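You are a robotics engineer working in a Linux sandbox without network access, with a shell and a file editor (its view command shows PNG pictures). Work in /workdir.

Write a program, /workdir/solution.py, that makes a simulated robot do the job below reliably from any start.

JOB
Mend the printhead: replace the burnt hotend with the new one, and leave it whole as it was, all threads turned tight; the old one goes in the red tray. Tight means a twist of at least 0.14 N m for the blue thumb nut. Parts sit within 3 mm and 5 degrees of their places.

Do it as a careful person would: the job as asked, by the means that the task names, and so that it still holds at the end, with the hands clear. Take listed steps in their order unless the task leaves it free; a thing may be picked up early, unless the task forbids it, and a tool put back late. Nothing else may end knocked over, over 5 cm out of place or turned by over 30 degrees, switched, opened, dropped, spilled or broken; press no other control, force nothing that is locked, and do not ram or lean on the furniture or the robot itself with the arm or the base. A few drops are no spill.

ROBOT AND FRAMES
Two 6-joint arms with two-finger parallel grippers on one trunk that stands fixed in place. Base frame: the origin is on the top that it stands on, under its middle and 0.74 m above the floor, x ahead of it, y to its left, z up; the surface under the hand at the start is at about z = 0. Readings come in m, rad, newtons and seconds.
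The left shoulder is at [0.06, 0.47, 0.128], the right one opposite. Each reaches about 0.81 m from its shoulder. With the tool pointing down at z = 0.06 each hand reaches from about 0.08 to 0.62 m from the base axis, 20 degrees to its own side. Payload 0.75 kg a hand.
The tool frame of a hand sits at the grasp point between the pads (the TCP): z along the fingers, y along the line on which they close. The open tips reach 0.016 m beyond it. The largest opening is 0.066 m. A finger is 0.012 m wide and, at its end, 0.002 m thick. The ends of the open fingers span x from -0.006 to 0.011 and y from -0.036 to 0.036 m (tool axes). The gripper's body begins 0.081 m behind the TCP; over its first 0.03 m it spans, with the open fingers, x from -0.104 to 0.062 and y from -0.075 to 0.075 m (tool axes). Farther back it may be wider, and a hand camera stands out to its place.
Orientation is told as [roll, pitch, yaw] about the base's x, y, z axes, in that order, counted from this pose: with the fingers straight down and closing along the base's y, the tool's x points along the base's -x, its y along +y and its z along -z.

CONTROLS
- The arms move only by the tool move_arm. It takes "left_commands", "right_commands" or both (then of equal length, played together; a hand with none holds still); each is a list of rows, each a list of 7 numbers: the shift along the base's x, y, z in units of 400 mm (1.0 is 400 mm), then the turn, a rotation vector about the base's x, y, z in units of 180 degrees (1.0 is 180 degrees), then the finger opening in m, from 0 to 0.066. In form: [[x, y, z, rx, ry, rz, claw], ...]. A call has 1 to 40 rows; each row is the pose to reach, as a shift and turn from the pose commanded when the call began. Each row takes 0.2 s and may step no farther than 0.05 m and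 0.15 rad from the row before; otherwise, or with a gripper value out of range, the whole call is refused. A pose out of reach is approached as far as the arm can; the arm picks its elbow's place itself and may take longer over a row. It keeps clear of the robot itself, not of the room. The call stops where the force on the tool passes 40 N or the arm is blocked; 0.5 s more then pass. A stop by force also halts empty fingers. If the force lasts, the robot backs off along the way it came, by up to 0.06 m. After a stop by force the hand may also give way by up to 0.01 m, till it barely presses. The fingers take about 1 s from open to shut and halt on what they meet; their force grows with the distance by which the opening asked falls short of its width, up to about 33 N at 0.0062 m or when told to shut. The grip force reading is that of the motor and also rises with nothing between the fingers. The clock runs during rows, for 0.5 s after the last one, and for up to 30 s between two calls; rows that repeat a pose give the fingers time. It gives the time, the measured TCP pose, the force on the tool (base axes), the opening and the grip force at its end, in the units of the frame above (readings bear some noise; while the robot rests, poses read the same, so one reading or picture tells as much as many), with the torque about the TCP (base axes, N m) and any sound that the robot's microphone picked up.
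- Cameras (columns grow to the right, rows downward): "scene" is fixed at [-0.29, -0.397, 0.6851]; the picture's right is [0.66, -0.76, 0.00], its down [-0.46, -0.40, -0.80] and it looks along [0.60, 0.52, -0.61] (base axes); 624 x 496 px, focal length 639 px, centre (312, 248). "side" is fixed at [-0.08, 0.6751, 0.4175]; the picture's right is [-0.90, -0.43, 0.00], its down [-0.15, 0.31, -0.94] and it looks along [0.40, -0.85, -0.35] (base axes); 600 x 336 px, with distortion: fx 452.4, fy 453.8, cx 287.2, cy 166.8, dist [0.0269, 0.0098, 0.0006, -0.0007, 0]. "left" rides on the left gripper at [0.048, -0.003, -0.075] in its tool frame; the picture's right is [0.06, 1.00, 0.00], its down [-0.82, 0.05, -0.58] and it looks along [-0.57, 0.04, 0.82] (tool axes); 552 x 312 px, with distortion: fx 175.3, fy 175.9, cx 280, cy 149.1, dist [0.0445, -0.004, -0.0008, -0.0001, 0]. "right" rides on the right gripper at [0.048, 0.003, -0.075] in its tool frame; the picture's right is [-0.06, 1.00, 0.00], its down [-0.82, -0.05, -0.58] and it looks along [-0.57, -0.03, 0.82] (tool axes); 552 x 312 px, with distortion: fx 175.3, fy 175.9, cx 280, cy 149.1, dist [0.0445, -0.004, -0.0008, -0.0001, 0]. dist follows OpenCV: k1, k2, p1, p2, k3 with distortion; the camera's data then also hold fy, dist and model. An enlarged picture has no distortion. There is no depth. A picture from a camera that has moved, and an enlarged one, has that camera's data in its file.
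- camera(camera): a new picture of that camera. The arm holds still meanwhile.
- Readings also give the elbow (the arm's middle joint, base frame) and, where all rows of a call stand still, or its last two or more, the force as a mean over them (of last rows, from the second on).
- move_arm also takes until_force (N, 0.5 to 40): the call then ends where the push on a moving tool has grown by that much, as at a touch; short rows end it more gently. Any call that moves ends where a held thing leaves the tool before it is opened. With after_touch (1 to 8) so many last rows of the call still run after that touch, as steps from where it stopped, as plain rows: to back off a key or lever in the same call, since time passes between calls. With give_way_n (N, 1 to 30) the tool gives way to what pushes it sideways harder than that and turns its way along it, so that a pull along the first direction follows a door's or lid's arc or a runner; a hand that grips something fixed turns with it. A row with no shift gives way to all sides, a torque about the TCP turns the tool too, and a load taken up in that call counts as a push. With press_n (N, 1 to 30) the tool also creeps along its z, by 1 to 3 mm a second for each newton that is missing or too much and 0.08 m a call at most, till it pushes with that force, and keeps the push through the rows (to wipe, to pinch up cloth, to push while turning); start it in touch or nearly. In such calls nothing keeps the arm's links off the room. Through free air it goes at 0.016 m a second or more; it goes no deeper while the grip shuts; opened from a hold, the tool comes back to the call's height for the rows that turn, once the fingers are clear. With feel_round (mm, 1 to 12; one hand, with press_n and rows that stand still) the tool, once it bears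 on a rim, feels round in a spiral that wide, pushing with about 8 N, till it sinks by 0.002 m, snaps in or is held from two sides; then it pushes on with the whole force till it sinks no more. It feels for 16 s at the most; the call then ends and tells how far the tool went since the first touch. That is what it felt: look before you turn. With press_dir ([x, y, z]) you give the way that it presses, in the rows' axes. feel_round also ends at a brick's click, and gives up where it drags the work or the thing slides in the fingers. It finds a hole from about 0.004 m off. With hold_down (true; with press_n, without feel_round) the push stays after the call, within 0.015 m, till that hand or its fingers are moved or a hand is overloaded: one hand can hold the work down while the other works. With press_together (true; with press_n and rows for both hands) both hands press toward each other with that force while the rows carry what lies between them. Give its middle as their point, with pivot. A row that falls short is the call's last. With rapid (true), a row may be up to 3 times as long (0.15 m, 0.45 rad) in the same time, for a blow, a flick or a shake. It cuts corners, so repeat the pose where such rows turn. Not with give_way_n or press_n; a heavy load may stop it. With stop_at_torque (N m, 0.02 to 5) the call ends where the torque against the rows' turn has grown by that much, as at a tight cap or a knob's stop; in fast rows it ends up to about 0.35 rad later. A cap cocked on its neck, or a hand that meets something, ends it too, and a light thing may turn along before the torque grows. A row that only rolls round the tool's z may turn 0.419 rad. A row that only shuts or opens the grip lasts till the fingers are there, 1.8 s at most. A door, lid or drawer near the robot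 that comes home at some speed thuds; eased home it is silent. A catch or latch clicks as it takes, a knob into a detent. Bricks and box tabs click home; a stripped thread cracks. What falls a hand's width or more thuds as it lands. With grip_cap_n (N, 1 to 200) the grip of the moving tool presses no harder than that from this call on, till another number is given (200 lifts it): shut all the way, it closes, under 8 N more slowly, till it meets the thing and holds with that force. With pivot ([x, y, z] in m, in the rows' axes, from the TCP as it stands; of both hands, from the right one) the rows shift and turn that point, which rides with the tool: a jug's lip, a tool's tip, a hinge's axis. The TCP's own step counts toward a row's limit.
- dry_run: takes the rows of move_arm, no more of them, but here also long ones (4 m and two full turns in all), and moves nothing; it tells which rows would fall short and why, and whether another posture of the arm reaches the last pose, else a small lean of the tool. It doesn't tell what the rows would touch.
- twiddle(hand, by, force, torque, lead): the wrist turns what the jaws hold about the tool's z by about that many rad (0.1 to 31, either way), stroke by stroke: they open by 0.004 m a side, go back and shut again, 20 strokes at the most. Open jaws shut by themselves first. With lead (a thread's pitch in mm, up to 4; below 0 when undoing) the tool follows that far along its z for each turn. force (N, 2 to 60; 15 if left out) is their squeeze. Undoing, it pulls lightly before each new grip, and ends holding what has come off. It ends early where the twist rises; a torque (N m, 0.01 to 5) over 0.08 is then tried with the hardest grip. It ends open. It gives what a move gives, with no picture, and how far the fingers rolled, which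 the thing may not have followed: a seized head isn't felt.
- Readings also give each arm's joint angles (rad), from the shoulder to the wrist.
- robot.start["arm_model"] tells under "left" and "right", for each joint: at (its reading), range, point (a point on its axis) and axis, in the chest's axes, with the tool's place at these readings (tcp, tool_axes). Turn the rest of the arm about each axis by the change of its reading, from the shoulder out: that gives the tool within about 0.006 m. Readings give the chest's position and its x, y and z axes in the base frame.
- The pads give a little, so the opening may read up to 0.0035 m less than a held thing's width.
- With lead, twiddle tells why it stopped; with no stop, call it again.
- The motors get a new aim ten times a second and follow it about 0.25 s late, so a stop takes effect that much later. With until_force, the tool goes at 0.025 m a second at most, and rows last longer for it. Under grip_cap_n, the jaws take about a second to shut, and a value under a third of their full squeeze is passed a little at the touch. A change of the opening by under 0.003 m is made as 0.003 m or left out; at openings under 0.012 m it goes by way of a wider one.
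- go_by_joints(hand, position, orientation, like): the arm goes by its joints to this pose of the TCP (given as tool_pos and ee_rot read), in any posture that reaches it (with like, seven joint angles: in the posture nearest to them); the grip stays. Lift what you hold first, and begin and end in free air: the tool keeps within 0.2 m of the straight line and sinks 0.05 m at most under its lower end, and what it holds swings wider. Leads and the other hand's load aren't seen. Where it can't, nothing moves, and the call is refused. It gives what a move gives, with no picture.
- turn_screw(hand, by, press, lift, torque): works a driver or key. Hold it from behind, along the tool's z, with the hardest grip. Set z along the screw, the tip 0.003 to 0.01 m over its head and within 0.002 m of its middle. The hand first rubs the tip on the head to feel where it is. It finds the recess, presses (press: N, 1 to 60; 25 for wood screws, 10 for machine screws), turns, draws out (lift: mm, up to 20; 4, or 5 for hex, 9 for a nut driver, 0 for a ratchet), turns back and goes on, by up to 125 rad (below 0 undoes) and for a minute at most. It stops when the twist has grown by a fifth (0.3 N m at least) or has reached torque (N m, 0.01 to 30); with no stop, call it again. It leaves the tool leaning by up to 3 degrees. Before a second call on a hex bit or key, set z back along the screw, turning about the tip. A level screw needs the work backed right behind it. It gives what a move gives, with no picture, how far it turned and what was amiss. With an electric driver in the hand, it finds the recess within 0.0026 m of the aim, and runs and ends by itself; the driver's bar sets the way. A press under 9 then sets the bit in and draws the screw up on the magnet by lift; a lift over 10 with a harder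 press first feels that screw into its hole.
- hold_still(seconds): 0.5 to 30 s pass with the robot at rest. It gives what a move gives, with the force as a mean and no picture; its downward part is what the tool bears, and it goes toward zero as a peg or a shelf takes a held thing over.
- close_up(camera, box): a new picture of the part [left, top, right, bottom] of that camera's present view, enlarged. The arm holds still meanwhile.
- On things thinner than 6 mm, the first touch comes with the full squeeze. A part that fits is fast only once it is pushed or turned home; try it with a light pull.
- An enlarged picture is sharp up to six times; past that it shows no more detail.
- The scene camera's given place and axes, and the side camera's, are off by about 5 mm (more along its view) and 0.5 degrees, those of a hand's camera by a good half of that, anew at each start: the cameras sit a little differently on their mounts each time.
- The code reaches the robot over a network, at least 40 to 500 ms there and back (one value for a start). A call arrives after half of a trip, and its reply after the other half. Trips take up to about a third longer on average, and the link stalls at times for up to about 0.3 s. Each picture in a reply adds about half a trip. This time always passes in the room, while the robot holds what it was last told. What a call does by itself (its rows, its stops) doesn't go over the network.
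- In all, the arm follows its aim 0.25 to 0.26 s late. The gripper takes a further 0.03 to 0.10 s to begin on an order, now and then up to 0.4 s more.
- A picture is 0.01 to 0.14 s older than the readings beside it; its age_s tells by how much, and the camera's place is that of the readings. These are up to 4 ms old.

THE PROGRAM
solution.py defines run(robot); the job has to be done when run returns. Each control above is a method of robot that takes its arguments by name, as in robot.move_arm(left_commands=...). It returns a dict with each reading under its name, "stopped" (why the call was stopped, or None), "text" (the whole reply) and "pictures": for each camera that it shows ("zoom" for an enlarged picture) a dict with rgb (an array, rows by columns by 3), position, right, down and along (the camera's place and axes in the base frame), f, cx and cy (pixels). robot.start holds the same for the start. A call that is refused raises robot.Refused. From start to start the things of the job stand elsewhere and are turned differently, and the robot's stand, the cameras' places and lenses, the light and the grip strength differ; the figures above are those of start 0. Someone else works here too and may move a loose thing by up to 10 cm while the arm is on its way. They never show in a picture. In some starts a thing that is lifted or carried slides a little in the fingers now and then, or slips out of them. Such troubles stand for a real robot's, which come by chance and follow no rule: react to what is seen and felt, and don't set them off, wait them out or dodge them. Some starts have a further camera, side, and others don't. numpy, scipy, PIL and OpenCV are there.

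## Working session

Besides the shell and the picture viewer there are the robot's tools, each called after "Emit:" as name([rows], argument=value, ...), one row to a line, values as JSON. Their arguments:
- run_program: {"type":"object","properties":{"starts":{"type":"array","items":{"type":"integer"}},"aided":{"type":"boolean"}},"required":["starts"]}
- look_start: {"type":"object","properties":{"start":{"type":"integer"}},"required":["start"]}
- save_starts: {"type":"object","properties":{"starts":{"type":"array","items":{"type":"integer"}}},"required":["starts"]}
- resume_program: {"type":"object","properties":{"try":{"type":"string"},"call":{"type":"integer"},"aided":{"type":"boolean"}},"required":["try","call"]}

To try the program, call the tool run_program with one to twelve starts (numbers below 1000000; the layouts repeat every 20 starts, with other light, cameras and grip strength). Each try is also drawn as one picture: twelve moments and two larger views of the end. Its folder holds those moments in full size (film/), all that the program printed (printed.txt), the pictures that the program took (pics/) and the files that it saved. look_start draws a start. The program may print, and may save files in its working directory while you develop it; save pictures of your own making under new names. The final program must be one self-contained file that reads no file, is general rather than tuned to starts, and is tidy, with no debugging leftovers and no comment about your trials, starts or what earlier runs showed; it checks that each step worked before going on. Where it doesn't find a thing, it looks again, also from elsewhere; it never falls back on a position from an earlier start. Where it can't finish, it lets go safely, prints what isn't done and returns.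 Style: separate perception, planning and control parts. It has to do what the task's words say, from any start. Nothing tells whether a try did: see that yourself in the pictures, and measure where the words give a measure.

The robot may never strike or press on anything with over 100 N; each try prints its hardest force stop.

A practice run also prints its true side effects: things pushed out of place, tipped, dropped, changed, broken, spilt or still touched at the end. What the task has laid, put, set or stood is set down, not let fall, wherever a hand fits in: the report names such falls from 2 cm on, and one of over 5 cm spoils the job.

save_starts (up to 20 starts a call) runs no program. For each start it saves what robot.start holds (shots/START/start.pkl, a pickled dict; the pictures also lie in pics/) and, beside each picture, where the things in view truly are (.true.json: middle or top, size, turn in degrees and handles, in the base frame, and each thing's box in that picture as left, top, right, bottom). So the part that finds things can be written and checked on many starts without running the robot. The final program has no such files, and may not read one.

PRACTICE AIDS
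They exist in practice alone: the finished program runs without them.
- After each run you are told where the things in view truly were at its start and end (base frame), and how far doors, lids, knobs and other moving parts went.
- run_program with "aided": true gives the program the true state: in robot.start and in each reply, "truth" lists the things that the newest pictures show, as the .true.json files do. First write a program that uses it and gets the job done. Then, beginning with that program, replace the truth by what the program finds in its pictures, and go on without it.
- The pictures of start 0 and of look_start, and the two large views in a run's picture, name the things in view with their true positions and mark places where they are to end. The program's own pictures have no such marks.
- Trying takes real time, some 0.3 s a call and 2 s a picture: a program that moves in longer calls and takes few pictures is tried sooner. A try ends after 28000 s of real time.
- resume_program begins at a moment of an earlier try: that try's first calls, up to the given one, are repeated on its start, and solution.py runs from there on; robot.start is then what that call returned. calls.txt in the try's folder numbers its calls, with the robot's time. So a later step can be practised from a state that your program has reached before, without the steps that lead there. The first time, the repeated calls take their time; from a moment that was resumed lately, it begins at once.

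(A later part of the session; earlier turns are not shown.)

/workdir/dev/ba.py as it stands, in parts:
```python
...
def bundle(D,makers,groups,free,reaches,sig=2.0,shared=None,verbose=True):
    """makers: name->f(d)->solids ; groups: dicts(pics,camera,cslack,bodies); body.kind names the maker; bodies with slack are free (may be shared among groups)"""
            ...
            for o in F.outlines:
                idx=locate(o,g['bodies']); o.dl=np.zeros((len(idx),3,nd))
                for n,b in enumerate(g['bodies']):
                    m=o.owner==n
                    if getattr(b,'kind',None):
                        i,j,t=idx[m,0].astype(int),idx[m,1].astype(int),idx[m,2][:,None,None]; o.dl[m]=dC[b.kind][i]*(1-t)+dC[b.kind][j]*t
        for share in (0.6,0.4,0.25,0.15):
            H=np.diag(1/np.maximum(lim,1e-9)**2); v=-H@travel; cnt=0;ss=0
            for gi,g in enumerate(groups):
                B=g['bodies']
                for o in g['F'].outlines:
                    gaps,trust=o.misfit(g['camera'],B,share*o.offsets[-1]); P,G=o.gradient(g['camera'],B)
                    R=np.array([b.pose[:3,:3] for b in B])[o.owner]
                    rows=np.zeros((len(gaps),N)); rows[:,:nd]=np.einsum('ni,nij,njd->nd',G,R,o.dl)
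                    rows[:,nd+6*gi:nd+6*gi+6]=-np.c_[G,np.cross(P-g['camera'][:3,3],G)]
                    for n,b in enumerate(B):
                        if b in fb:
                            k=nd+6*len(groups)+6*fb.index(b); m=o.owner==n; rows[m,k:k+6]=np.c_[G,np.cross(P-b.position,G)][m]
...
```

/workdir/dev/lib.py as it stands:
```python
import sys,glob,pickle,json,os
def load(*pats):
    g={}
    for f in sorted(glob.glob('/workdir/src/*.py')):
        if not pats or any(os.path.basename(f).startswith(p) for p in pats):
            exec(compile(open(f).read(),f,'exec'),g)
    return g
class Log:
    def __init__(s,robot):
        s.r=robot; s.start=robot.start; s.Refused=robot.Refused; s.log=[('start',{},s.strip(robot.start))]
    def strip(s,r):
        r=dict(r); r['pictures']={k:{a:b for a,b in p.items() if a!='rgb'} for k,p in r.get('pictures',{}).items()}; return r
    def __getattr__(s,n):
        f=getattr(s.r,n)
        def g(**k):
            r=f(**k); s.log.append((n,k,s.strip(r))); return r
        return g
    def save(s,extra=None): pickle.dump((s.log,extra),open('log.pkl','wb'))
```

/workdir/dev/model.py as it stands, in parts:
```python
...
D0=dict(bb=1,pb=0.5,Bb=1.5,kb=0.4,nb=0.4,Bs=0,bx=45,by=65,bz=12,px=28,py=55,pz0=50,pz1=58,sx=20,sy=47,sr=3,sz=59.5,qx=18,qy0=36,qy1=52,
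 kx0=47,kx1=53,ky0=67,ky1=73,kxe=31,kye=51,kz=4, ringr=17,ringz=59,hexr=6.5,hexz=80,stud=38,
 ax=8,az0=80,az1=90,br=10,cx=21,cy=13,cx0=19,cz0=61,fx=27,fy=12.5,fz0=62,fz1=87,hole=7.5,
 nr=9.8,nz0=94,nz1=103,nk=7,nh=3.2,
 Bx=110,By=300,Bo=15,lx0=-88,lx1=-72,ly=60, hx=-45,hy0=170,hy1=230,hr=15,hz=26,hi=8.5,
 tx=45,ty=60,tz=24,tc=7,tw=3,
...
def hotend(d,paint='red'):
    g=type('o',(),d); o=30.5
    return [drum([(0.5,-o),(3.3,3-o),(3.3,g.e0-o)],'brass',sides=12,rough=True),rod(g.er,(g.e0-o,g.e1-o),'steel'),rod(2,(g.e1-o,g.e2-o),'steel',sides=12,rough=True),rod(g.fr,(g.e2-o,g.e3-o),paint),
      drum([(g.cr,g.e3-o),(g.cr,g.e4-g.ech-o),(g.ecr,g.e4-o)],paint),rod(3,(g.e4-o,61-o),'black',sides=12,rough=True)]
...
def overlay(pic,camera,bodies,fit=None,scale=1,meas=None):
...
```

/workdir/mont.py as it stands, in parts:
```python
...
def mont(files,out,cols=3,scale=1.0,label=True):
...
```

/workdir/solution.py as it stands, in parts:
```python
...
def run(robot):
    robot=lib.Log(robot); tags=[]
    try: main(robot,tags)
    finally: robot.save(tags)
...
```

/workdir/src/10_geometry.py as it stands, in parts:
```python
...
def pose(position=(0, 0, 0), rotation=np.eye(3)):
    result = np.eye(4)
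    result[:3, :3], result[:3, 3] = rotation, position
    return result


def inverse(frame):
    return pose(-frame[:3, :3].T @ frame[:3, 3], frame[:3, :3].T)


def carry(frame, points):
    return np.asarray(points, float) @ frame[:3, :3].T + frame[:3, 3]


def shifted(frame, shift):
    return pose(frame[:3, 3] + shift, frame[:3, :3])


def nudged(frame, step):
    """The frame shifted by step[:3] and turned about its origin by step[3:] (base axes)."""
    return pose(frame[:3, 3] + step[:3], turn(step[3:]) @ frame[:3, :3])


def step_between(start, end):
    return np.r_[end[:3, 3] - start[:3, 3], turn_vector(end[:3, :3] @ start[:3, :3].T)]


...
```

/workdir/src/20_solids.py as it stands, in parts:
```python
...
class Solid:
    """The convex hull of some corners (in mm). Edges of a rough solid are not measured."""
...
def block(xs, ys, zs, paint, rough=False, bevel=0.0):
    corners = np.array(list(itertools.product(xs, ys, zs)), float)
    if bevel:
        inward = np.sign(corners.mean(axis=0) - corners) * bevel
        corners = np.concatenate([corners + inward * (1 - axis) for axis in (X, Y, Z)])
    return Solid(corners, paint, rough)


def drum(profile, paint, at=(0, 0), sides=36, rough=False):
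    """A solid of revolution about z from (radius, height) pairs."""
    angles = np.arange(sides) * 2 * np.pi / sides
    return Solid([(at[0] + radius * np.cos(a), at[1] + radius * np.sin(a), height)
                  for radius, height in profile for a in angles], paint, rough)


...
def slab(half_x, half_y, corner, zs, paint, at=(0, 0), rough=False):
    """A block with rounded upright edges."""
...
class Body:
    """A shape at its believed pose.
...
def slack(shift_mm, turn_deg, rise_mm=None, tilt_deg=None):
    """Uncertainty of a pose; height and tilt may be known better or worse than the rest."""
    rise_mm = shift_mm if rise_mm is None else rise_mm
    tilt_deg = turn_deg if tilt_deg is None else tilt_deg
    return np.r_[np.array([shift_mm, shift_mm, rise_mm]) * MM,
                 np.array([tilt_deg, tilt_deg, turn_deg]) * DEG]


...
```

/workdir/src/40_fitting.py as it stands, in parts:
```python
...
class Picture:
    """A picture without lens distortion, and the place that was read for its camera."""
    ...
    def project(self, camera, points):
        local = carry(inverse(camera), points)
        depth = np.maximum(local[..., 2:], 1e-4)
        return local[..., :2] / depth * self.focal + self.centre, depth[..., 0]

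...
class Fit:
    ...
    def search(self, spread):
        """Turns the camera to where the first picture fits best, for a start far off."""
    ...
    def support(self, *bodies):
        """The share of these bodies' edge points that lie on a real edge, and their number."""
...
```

View /workdir/view/a.png

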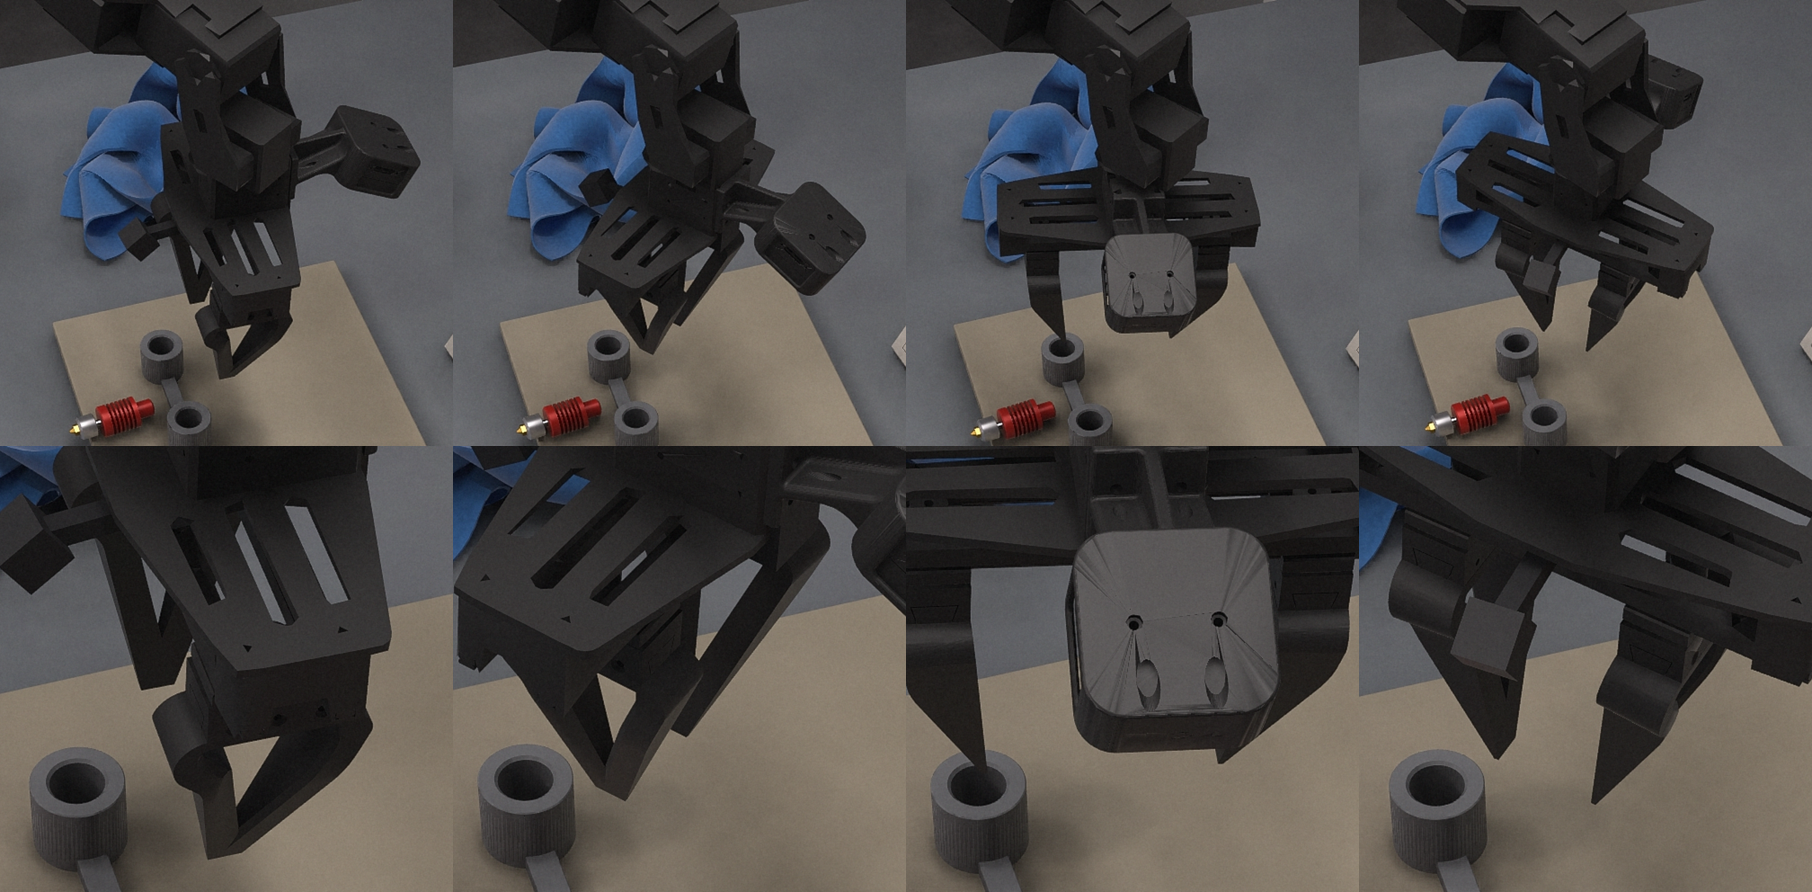

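View /workdir/view/b.png

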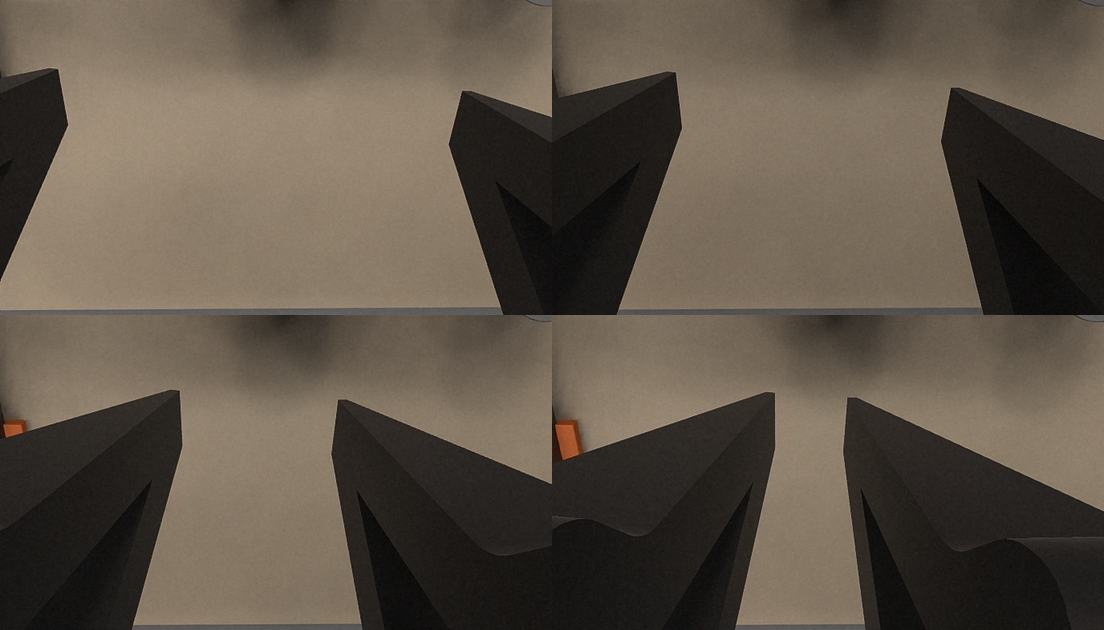

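```bash
cd /workdir; cat >> dev/model.py <<'E'
import pickle
D2={**D0,**dict(bb=1,pb=.5,Bb=1.5,kb=0.01,nb=.85,bz=14,px=27,py=55,pz0=50,pz1=60,sx=20,sy=48,sr=2.7,sz=61.7,qx=16,qy0=36,qy1=52,kx0=45.5,kx1=51.5,ky0=65.5,ky1=71.5,kxe=29.5,kye=49.5,kz=4.5,ringr=18.5,ringz=60.2,hexr=7,ax=9,az0=80,az1=89.8,br=10,cx=21,cy=16,cx0=19,cz0=61,fx=27,fy=14,fz0=61.5,fz1=89.4,hole=6.5,nr=10.4,nz0=93.6,nk=6.5,nh=3,hx=-30,hy0=160,hy1=230,hr=15,hz=25.7,tz=23,tc=8.3,e0=6,e1=17.5,e2=22.5,e3=48,fr=10.9,cr=5.9,e4=60,ech=1.1,ecr=4.6)}
makers=dict(board=board,stand=stand,cover=cover,nut=nut,tray=tray,hotend=hotend)
def world(d,P):
    O=pose([*P[:2],0.012]); B=[]
    for n,k,T in (('board','board',O),('stand','stand',O),('cover','cover',O),('n1','nut',shifted(O,[0,.038,0])),('n2','nut',shifted(O,[0,-.038,0])),('tray','tray',shifted(O,[-0.015,-0.205,0]))):
        b=Body(n,makers[k](d),T); b.kind=k; B.append(b)
    B.append(Body('old',hotend(d,'burnt'),shifted(O,[0,0,0.0625])))
    return B
def toolpose(r,h): return pose(r[h+'_tool_pos'],Rotation.from_euler('xyz',r[h+'_ee_rot']).as_matrix()@FINGERS_DOWN)
np.set_printoptions(precision=2,suppress=True,linewidth=200)
E
cat > dev/t4.py <<'E'
import sys; sys.path.insert(0,'/workdir/dev'); sys.path.insert(0,'/workdir')
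from ba import *; from mont import mont
from scipy.optimize import least_squares
out={}
for s in (20,28,18):
    log,tags=pickle.load(open(f'/workdir/runs/007_start{s}/log.pkl','rb'))
    P=[t for t in log[0][2]['truth'] if t['name']=='printhead'][0]['centre']; B=world(D2,P)
    for h in ('left','right'):
        Cs=[];Ts=[];Ms=[]
        for tag,hh,r,pics in tags:
            if hh!=h or tag not in('roll',): continue
            pics=[Picture(p) for p in pics]
            F=Fit(pics[:1],pics[0].read_pose,slack(10,3),B).search(0.12).run([0.012,0.006])
            F=Fit(pics,F.camera,slack(5,2),B).run([0.004,0.002,0.001])
            st=step_between(pics[0].read_pose,F.camera)
            print(s,h,np.array(F.support(*B)),st[:3]/MM,st[3:]/DEG,'sd',F.spread[:3]/MM,F.spread[3:]/DEG)
            Cs.append(F.camera); Ts.append(pics[0].read_pose); Ms.append(inverse(toolpose(r,h))@pics[0].read_pose)
        M=pose(np.mean([m[:3,3] for m in Ms],0),Rotation.from_matrix([m[:3,:3] for m in Ms]).mean().as_matrix())
        Ts=[T@inverse(M) for T in Ts]; piv=pose(Ts[0][:3,3])
        def res(x):
            E=piv@nudged(np.eye(4),x[:6])@inverse(piv); M1=nudged(M,np.r_[x[6:8],0,x[8:10],0])
            return np.concatenate([step_between(E@T,C@inverse(M1))*np.r_[[1e3]*3,[200]*3] for T,C in zip(Ts,Cs)])
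        o=least_squares(res,np.zeros(10)); x=o.x
        print('  M',M[:3,3]/MM,'dM',x[6:8]/MM,x[8:10]/DEG,'E',x[:3]/MM,x[3:6]/DEG,'\n',o.fun.reshape(-1,6)*np.r_[1,1,1,[1/200/DEG]*3])
        out[s,h]=(M,x)
pickle.dump(out,open('/workdir/dev/roll.pkl','wb'))
E
python3 dev/t4.py
```

```text
20 left [  0.76 748.  ] [-6.34 -1.14 -2.78] [-0.81 -0.86 -1.44] sd [0.2  0.16 0.13] [0.05 0.08 0.05]
20 left [  0.74 681.  ] [-5.37 -5.79 -1.84] [-0.77 -0.97 -1.45] sd [0.15 0.22 0.18] [0.09 0.05 0.06]
20 left [  0.7 730. ] [-2.72  2.18 -3.05] [-0.88 -0.84 -1.39] sd [0.17 0.24 0.19] [0.09 0.05 0.07]
20 left [  0.7 681. ] [ 1.52  0.69 -2.37] [-0.77 -0.89 -1.38] sd [0.18 0.25 0.21] [0.09 0.06 0.08]
  M [ 47.36  -2.92 -75.77] dM [4.51 0.1 ] [ 0.05 -0.01] E [-0.5  -3.55 -2.13] [-0.79 -0.89 -1.41] 
 [[-0.16 -0.    0.09  0.02  0.05 -0.03]
 [ 0.05 -0.01  0.1   0.03 -0.03 -0.03]
 [ 0.2  -0.04 -0.1  -0.06  0.02  0.02]
 [-0.09  0.05 -0.09  0.01 -0.04  0.04]]
20 right [  0.67 659.  ] [ 4.42 -6.27 -0.49] [-1.04  3.33  1.73] sd [0.24 0.19 0.14] [0.05 0.08 0.04]
20 right [  0.75 626.  ] [ 6.37 -3.73 -2.5 ] [-0.68  3.27  1.76] sd [0.14 0.25 0.18] [0.1  0.05 0.07]
20 right [  0.62 629.  ] [ 6.53 -9.01 -0.01] [-1.17  3.36  1.92] sd [0.2  0.28 0.22] [0.1  0.06 0.08]
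20 right [  0.63 592.  ] [ 8.97 -9.06 -2.96] [-1.28  2.79  1.8 ] sd [0.21 0.28 0.23] [0.1  0.06 0.07]
  M [ 47.85   2.7  -75.41] dM [3.01 1.65] [0.01 0.34] E [ 3.72 -7.77 -2.5 ] [-0.96  3.06  1.8 ] 
 [[-0.13 -0.04 -0.45 -0.06 -0.08 -0.06]
 [ 0.04 -0.07 -0.21 -0.01  0.03 -0.03]
 [ 0.01  0.09  0.43  0.09  0.14  0.1 ]
 [ 0.07  0.01  0.23 -0.02 -0.09 -0.01]]
28 left [  0.64 587.  ] [6.57 9.09 0.53] [ 0.55  2.16 -1.03] sd [0.25 0.2  0.14] [0.06 0.09 0.05]
28 left [  0.71 545.  ] [ 2.58  9.05 -0.76] [ 0.65  2.39 -1.05] sd [0.17 0.26 0.2 ] [0.1  0.06 0.08]
28 left [  0.63 665.  ] [ 9.51  6.06 -0.06] [ 0.24  2.27 -1.16] sd [0.18 0.25 0.21] [0.09 0.06 0.07]
28 left [  0.66 620.  ] [ 7.1   2.06 -1.77] [ 0.18  2.3  -1.09] sd [0.2  0.27 0.22] [0.1  0.06 0.07]
  M [ 47.56  -3.03 -75.76] dM [-1.77  2.95] [-0.12 -0.19] E [ 1.75  6.13 -1.1 ] [ 0.4   2.38 -1.08] 
 [[-0.09 -0.21 -0.22  0.03 -0.03  0.05]
 [-0.07  0.09 -0.32  0.02  0.01  0.04]
 [ 0.24  0.08  0.23 -0.06  0.09 -0.08]
 [-0.08  0.04  0.3   0.01 -0.07 -0.02]]
28 right [  0.63 641.  ] [-0.02  1.15 -6.97] [-0.31 -2.51  1.33] sd [0.17 0.19 0.15] [0.06 0.06 0.06]
28 right [  0.73 613.  ] [-3.97  0.38 -6.09] [-0.1  -2.71  1.27] sd [0.15 0.24 0.19] [0.1  0.05 0.07]
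28 right [  0.68 685.  ] [ 0.37  4.89 -6.42] [-0.51 -2.72  1.18] sd [0.18 0.23 0.19] [0.08 0.05 0.07]
28 right [  0.7 669. ] [-2.27  7.89 -3.44] [-0.54 -2.92  1.16] sd [0.18 0.26 0.2 ] [0.1  0.06 0.07]
  M [ 47.49   3.18 -75.44] dM [-2.75 -1.67] [-0.01  0.25] E [ 0.85  3.56 -4.95] [-0.31 -2.81  1.23] 
 [[ 0.01 -0.06  0.22 -0.    0.05  0.1 ]
 [ 0.1   0.1   0.15 -0.01 -0.02  0.03]
 [-0.03 -0.21 -0.48  0.02 -0.04 -0.05]
 [-0.08  0.17  0.11 -0.    0.01 -0.07]]
18 left [  0.69 678.  ] [-6.21 -1.47  4.6 ] [-2.54  0.08  0.28] sd [0.22 0.21 0.17] [0.06 0.08 0.06]
18 left [  0.72 610.  ] [-7.36 -4.41  5.79] [-2.42  0.01  0.2 ] sd [0.19 0.29 0.22] [0.11 0.06 0.08]
18 left [  0.64 656.  ] [-3.2  -0.4   2.29] [-2.69  0.01  0.28] sd [0.21 0.3  0.23] [0.1  0.06 0.08]
18 left [  0.67 653.  ] [-1.15 -2.38  2.16] [-2.6   0.03  0.35] sd [0.2  0.29 0.24] [0.1  0.06 0.08]
  M [ 47.7   -2.98 -75.89] dM [2.33 2.41] [-0.02 -0.07] E [-4.14 -7.02  4.11] [-2.55  0.06  0.28] 
 [[ 0.06 -0.02  0.32 -0.    0.09 -0.  ]
 [-0.18 -0.02 -0.28  0.06 -0.03 -0.07]
 [ 0.13 -0.22 -0.07 -0.09 -0.    0.  ]
 [-0.01  0.25  0.03  0.03 -0.06  0.07]]
18 right [  0.67 683.  ] [-0.7  -0.47 -1.17] [ 0.47 -1.1   0.57] sd [0.17 0.18 0.14] [0.05 0.06 0.04]
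18 right [  0.74 618.  ] [-3.02  0.29 -0.47] [ 0.51 -1.32  0.53] sd [0.15 0.25 0.19] [0.1  0.05 0.07]
18 right [  0.69 689.  ] [ 0.65  1.02 -1.2 ] [ 0.35 -1.18  0.45] sd [0.18 0.25 0.2 ] [0.09 0.05 0.07]
18 right [  0.69 665.  ] [-0.08  3.39 -0.08] [ 0.17 -1.32  0.44] sd [0.18 0.27 0.2 ] [0.1  0.05 0.07]
  M [ 47.44   3.26 -75.49] dM [-0.59 -1.74] [-0.09  0.15] E [ 0.33  2.24 -0.31] [ 0.37 -1.3   0.5 ] 
 [[ 0.02 -0.01  0.16  0.    0.06  0.07]
 [ 0.01  0.09  0.04 -0.03 -0.01  0.03]
 [ 0.1  -0.11 -0.1   0.06 -0.03 -0.04]
 [-0.13  0.03 -0.11 -0.03 -0.02 -0.06]]
```

```bash
cd /workdir; python3 - <<'E'
s=open('dev/ba.py').read()
s=s.replace("            for gi,g in enumerate(groups):\n                B=g['bodies']","            for gi,g in enumerate(groups):\n                gi=g.get('camid',gi); B=g['bodies']")
s=s.replace("            for gi,g in enumerate(groups):\n                g['camera']","            for gi,g in enumerate(groups):\n                gi=g.get('camid',gi); g['camera']")
open('dev/ba.py','w').write(s)
E
cat > dev/t5.py <<'E'
import sys; sys.path.insert(0,'/workdir/dev'); sys.path.insert(0,'/workdir')
from ba import *; from mont import mont
roll=pickle.load(open('/workdir/dev/roll.pkl','rb'))
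D=dict(a=6,b=-6,yi=0,yo=1.5,a2=18,b2=-22,yi2=1.5,yo2=20,sym=0,zf=16)
def fingers(d,w):
    g=type('o',(),d); S=[]
    for s in (-1,1):
        S.append(Solid([(x,s*(w/2+y)+g.sym,z) for xs,ys,z in (((g.a,),(g.yi,g.yo),16),((g.b,),(g.yi,g.yo),g.zf),((g.a2,g.b2),(g.yi2,g.yo2),-30)) for x in xs for y in ys],'finger'))
    return S
groups=[];mk={}
for s in (20,28,18):
    log,tags=pickle.load(open(f'/workdir/runs/007_start{s}/log.pkl','rb'))
    for h in ('left','right'):
        M,x=roll[s,h]; M1=nudged(M,np.r_[x[6:8],0,x[8:10],0]); cid=len(groups)
        for tag,hh,r,pics in tags:
            if hh!=h or tag!='finger': continue
            w=r[h+'_width']/MM; k=f'{s}{h}{w}'; mk[k]=(lambda d,w=w:fingers(d,w))
            b=Body('f',mk[k](D),np.eye(4)); b.kind=k
            bg=Body('bg',[block((-900,900),(-900,900),(100,110),'board',True)],np.eye(4))
            groups.append(dict(pics=[Picture(pics[1])],camera=M1,cslack=np.r_[0.15*MM,0.15*MM,3*MM,0.08*DEG,0.08*DEG,0.4*DEG],bodies=[b,bg],camid=cid,M=M1,w=w))
D=bundle(D,mk,groups,[k for k in D if k!='zf'],[0.008,0.006,0.004,0.002,0.001,0.001],sig=5)
for g in groups[::4]:
    st=step_between(g['M'],g['camera']); print(st[:3]/MM,st[3:]/DEG,g['camera'][:3,3]/MM)
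print([round(g['w'],1) for g in groups],[round(g['F'].support(g['bodies'][0])[0],2) for g in groups])
# free refit of each picture
for g in groups:
    F=Fit(g['pics'],g['camera'],slack(3,0.3),g['bodies']).run([0.002,0.001]); st=step_between(g['camera'],F.camera); print(round(g['w']),st[:3]/MM,st[3:]/DEG,F.spread[:3]/MM)
mont([overlay(g['pics'][0],g['camera'],g['bodies']) for g in groups[8:12]],'/workdir/view/a.png',2)
E
python3 dev/t5.py
```

```text
a=8.55±0.11 b=-1.53±0.12 yi=-0.09±0.03 yo=1.53±0.13 a2=17.35±0.21 b2=-18.24±0.29 yi2=4.55±0.10 yo2=22.58±0.45 sym=-0.02±0.09
[ 0.14 -0.04  2.95] [ 0.05  0.04 -0.28] [ 52.02  -2.86 -72.82]
[-0.18  0.13  1.48] [-0.09 -0.05  0.2 ] [ 50.69   4.48 -73.93]
[0.07 0.14 1.97] [-0.08  0.06  0.11] [ 45.86   0.07 -73.79]
[ 0.   -0.19  4.01] [ 0.09 -0.03  0.34] [ 44.74   1.32 -71.43]
[-0.13  0.1  -2.85] [-0.06 -0.02  0.2 ] [ 49.9   -0.46 -78.75]
[ 0.08 -0.14  0.17] [0.08 0.   0.26] [ 46.93   1.38 -75.32]
[65.9, 45.0, 25.9, 11.9, 65.9, 45.0, 25.9, 11.9, 66.0, 45.1, 26.0, 12.1, 66.0, 45.1, 26.0, 12.1, 66.0, 45.0, 26.0, 12.0, 66.0, 45.0, 26.0, 12.0] [np.float64(0.9), np.float64(0.89), np.float64(0.98), np.float64(1.0), np.float64(0.8), np.float64(0.74), np.float64(0.77), np.float64(0.7), np.float64(1.0), np.float64(0.99), np.float64(0.97), np.float64(0.93), np.float64(0.7), np.float64(0.75), np.float64(0.77), np.float64(0.78), np.float64(0.78), np.float64(0.89), np.float64(0.9), np.float64(0.85), np.float64(0.7), np.float64(0.7), np.float64(0.73), np.float64(0.73)]
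66 [ 0.   -0.09  0.02] [-0.04 -0.   -0.01] [0.38 0.52 0.35]
45 [ 0.07 -0.11 -0.17] [-0.03 -0.   -0.04] [0.36 0.49 0.38]
26 [-0.07 -0.06  0.16] [-0.01 -0.   -0.05] [0.33 0.48 0.54]
12 [-0.15  0.05  0.46] [ 0.02 -0.03 -0.01] [0.55 0.45 1.16]
66 [-0.05  0.02  0.04] [0.01 0.01 0.01] [0.38 0.53 0.42]
45 [ 0.03  0.05 -0.08] [-0.01  0.01  0.05] [0.37 0.5  0.43]
26 [-0.17  0.01  0.35] [-0.03  0.02  0.05] [0.38 0.48 0.61]
12 [-0.29 -0.03  0.61] [-0.05  0.02  0.04] [0.68 0.46 1.44]
66 [-0.04 -0.05  0.08] [-0.04  0.    0.03] [0.36 0.47 0.31]
45 [ 0.02 -0.07 -0.2 ] [-0.05  0.03 -0.01] [0.33 0.43 0.34]
26 [-0.09 -0.08 -0.04] [-0.03  0.06 -0.04] [0.31 0.44 0.51]
12 [ 0.29 -0.03 -0.94] [-0.    0.06 -0.05] [0.48 0.45 1.11]
66 [-0.01  0.02  0.07] [ 0.04 -0.01 -0.06] [0.38 0.51 0.38]
45 [ 0.07  0.03 -0.16] [ 0.05 -0.02 -0.03] [0.36 0.45 0.38]
26 [-0.02  0.03  0.11] [ 0.03 -0.03  0.01] [0.35 0.44 0.54]
12 [ 0.33  0.02 -0.62] [ 0.01 -0.06  0.02] [0.53 0.44 1.19]
66 [-0.01 -0.07 -0.02] [-0.05  0.02  0.02] [0.38 0.53 0.42]
45 [-0.07 -0.07  0.04] [-0.04  0.03 -0.01] [0.36 0.48 0.4 ]
26 [-0.14 -0.06  0.17] [-0.03  0.05 -0.03] [0.37 0.48 0.6 ]
12 [-0.27  0.01  0.52] [ 0.01  0.04 -0.03] [0.55 0.47 1.25]
66 [0.03 0.03 0.  ] [ 0.04 -0.02 -0.04] [0.38 0.52 0.44]
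45 [ 0.01  0.03 -0.04] [ 0.04 -0.01 -0.02] [0.37 0.47 0.41]
26 [ 0.04  0.03 -0.04] [ 0.03 -0.02  0.  ] [0.37 0.46 0.57]
12 [0.07 0.01 0.01] [ 0.   -0.04  0.02] [0.55 0.46 1.24]
```

View /workdir/view/a.png

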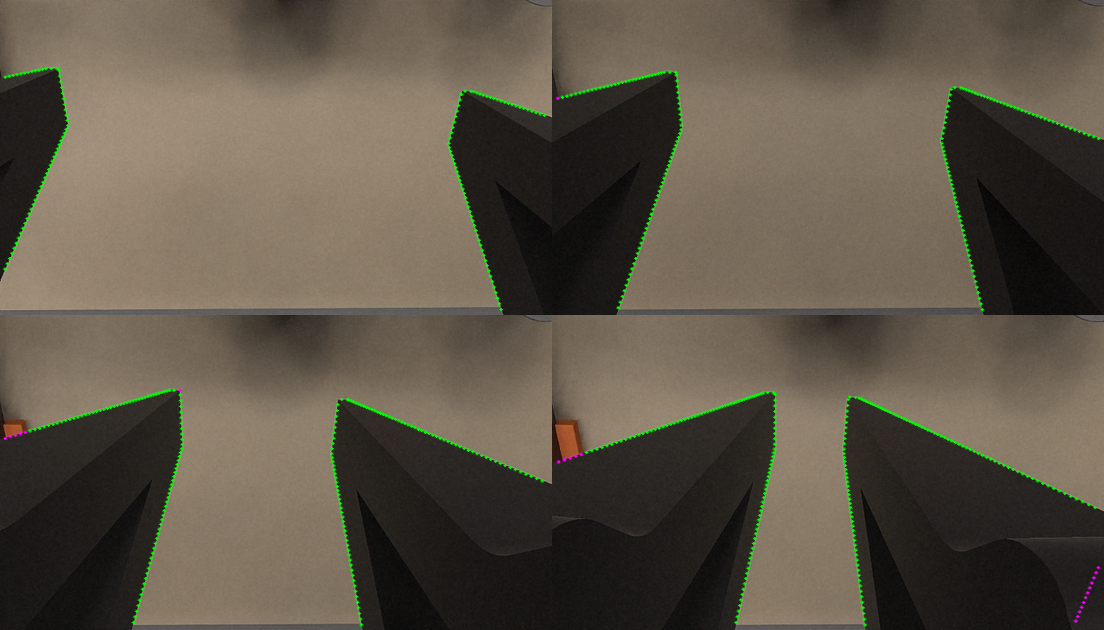

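```bash
cd /workdir; cat > src/30_things.py <<'E'


# ======================================================================================
# The things of the job, in mm. The stand's frame is on the board under its middle, with y
# along its length; the board uses the same frame. Loose parts have theirs in their middle.
# ======================================================================================

BOARD_THICKNESS = 12 * MM
BOARD_X, BOARD_Y = (-95, 125), (-300, 300)
STUD_SPAN = 38
STUD_TOP = 97 * MM
PLATE_TOP = 60 * MM
BOTH = (-1, 1)

TABLE = [block((-500, 700), (-900, 900), (-40, -12), "table", rough=True)]
BOARD = [block(BOARD_X, BOARD_Y, (-12, 0), "board", bevel=1.5),
         block((-34, -26), (160, 230), (0, 4), "grey", rough=True),
         *(rod(15, (0, 25.7), "grey", (-30, y)) for y in (160, 230)),
         *(block((sx * x, sx * 51.5), (sy * y, sy * 71.5), (0, 4.5), "orange")
           for sx in BOTH for sy in BOTH for x, y in ((45.5, 49.5), (29.5, 65.5)))]
STAND = [block((-45, 45), (-65, 65), (0, 14), "black", bevel=1.0),
         block((-27, 27), (-55, 55), (50, 60), "black", bevel=0.5),
         rod(18.5, (60, 60.2), "steel"),
         *(block((-16, 16), (s * 36, s * 52), (14, 50), "steel") for s in BOTH),
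         *(rod(7, (60, 80), "steel", (0, s * STUD_SPAN), 6) for s in BOTH),
         *(rod(2.5, (80, 97), "steel", (0, s * STUD_SPAN), 12) for s in BOTH),
         *(rod(2.7, (60, 61.7), "steel", (sx * 20, sy * 48), 16) for sx in BOTH for sy in BOTH)]
TRAY = [slab(45, 60, 8.3, (0, 23), "red")]

COVER_TOP, COVER_FOOT, COVER_WIDTH = 14.5 * MM, -14.5 * MM, 54 * MM
COVER = [block((-9, 9), (-STUD_SPAN, STUD_SPAN), (4.5, 14.3), "orange"),
         block((-21, 21), (-16, 16), (4.5, 14.3), "orange"),
         *(rod(10, (4.5, 14.3), "orange", (0, s * STUD_SPAN)) for s in BOTH),
         *(block((s * 19, s * 21), (-16, 16), (-14.5, 14.3), "orange") for s in BOTH),
         *(block((s * 21, s * 27), (-14, 14), (-14, 13.9), "black") for s in BOTH)]

NUT_TOP, NUT_FOOT, NUT_WIDTH = 6.5 * MM, -6.5 * MM, 20 * MM
NUT = [drum([(9.55, -2.9), (10.4, -2.05), (10.4, 5.65), (9.55, 6.5)], "blue"),
       rod(6.5, (-6.5, -2.9), "blue"),
       rod(3, (-6.55, 6.55), "bore", sides=20)]

HOTEND_TOP, HOTEND_TIP, HOTEND_WIDTH = 30.5 * MM, -30.5 * MM, 22 * MM


def hotend_shape(paint, block_paint):
    return [drum([(0.5, -30.5), (3.3, -27.5), (3.3, -24.5)], "brass", sides=12, rough=True),
            rod(7.9, (-24.5, -13), block_paint),
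            rod(2, (-13, -8), "steel", sides=12, rough=True),
            rod(10.9, (-8, 17.5), paint),
            drum([(5.9, 17.5), (5.9, 28.4), (4.6, 29.5)], paint),
            rod(3, (29.5, 30.5), "black", sides=12, rough=True)]


NEW_HOTEND, BURNT_HOTEND = hotend_shape("red", "steel"), hotend_shape("burnt", "burnt")

# Where the parts belong, in the stand's frame.
HOTEND_SEAT = pose((0, 0, 62.5 * MM))
COVER_SEAT = pose((0, 0, 75.5 * MM))
NUT_SEATS = {s: pose((0, s * STUD_SPAN * MM, 96.5 * MM)) for s in BOTH}

FINGERTIP = 16 * MM
FULL_OPENING = 0.066


def finger_shape(opening):
    """Both fingers in the tool frame: the tapering ends exactly, the rest as an envelope."""
    half = opening / 2 / MM
    tip, middle = ((-1.5, 8.55), (-0.1, 1.55), 16), ((-18.2, 17.35), (4.55, 22.6), -30)
    knuckle, root = ((-28, 27), (4.5, 26), -48), ((-28, 27), (4.5, 28), -82)
    return [Solid([(x, s * (half + y), z) for xs, ys, z in sections for x in xs for y in ys], "finger", rough)
            for s in BOTH for sections, rough in (((tip, middle), False), ((middle, knuckle, root), True))]


GRIPPER = [block((-36, 36), (-75, 75), (-108, -81), "finger"),
           block((-32, 32), (-32, 32), (-225, -108), "finger"),
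           block((30, 63), (-10, 10), (-92, -64), "finger"),
           block((-118, -30), (-23, 23), (-146, -102), "finger")]
E
cat > dev/t6.py <<'E'
import sys; sys.path.insert(0,'/workdir/dev'); sys.path.insert(0,'/workdir')
from ba import *; from mont import mont
G=lib.load('10','20','30'); roll=pickle.load(open('/workdir/dev/roll.pkl','rb'))
ims=[]
for s,h,dz,sel in ((28,'left',1.97,(0,1,2,3)),(18,'right',0.17,(0,1,2,3))):
    log,tags=pickle.load(open(f'/workdir/runs/007_start{s}/log.pkl','rb'))
    P=[t for t in log[0][2]['truth'] if t['name']=='printhead'][0]['centre']; B=world(D2,P)
    pics=[Picture(p) for p in tags[0][3]]; F=Fit(pics[:1],pics[0].read_pose,slack(5,0.6),B).run([0.02,0.01]); sc=Fit(pics,F.camera,slack(5,0.6),B).run([0.004,0.002]).camera
    M,x=roll[s,h]; M1=nudged(M,np.r_[x[6:8],dz*MM,x[8:10],0])
    for tag,hh,r,pics in tags:
        if hh!=h: continue
        if tag=='out_hand':
            p=Picture(pics[0]); F=Fit([p],p.read_pose,slack(10,3),B).search(0.12).run([0.012,0.006,0.003,0.002]); T=F.camera@inverse(M1)
            st=step_between(toolpose(r,h),T); print(st[:3]/MM,st[3:]/DEG,F.spread[:3]/MM,F.spread[3:]/DEG)
        if tag=='out':
            p=Picture(pics[0]); im=np.clip((p.rgb/255.)**0.6*255,0,255).astype(np.uint8)
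            for S in G['GRIPPER']+G['finger_shape'](r[h+'_width']):
                uv,_=p.project(sc,carry(T,S.corners)); cv2.polylines(im,[cv2.convexHull(uv.round().astype(np.int32))],True,(0,255,0),1)
            ims.append(Image.fromarray(im).crop((60,0,564,496)))
mont(ims,'/workdir/view/a.png',4,0.9)
E
python3 dev/t6.py
```

```text
[1.01 5.15 0.2 ] [ 0.09  2.51 -0.78] [0.6  0.85 0.29] [0.18 0.17 0.12]
[0.46 4.92 0.62] [ 0.16  2.44 -0.7 ] [1.1 1.2 0.6] [0.21 0.26 0.16]
[0.72 5.56 0.74] [ 0.12  2.48 -0.64] [0.65 0.6  0.58] [0.14 0.16 0.1 ]
[0.65 4.71 0.37] [ 0.16  2.53 -0.58] [1.02 1.42 0.76] [0.31 0.27 0.19]
[0.17 2.03 0.01] [ 0.31 -1.27  0.91] [0.52 0.62 0.26] [0.14 0.17 0.08]
[ 0.65  2.6  -0.17] [ 0.21 -1.26  0.69] [0.74 0.85 0.47] [0.17 0.21 0.11]
[ 0.51  2.62 -0.41] [ 0.31 -1.31  0.69] [0.6  0.57 0.58] [0.14 0.15 0.1 ]
[-0.03  2.42 -0.43] [ 0.13 -1.36  0.76] [0.75 1.22 0.69] [0.27 0.21 0.19]
```

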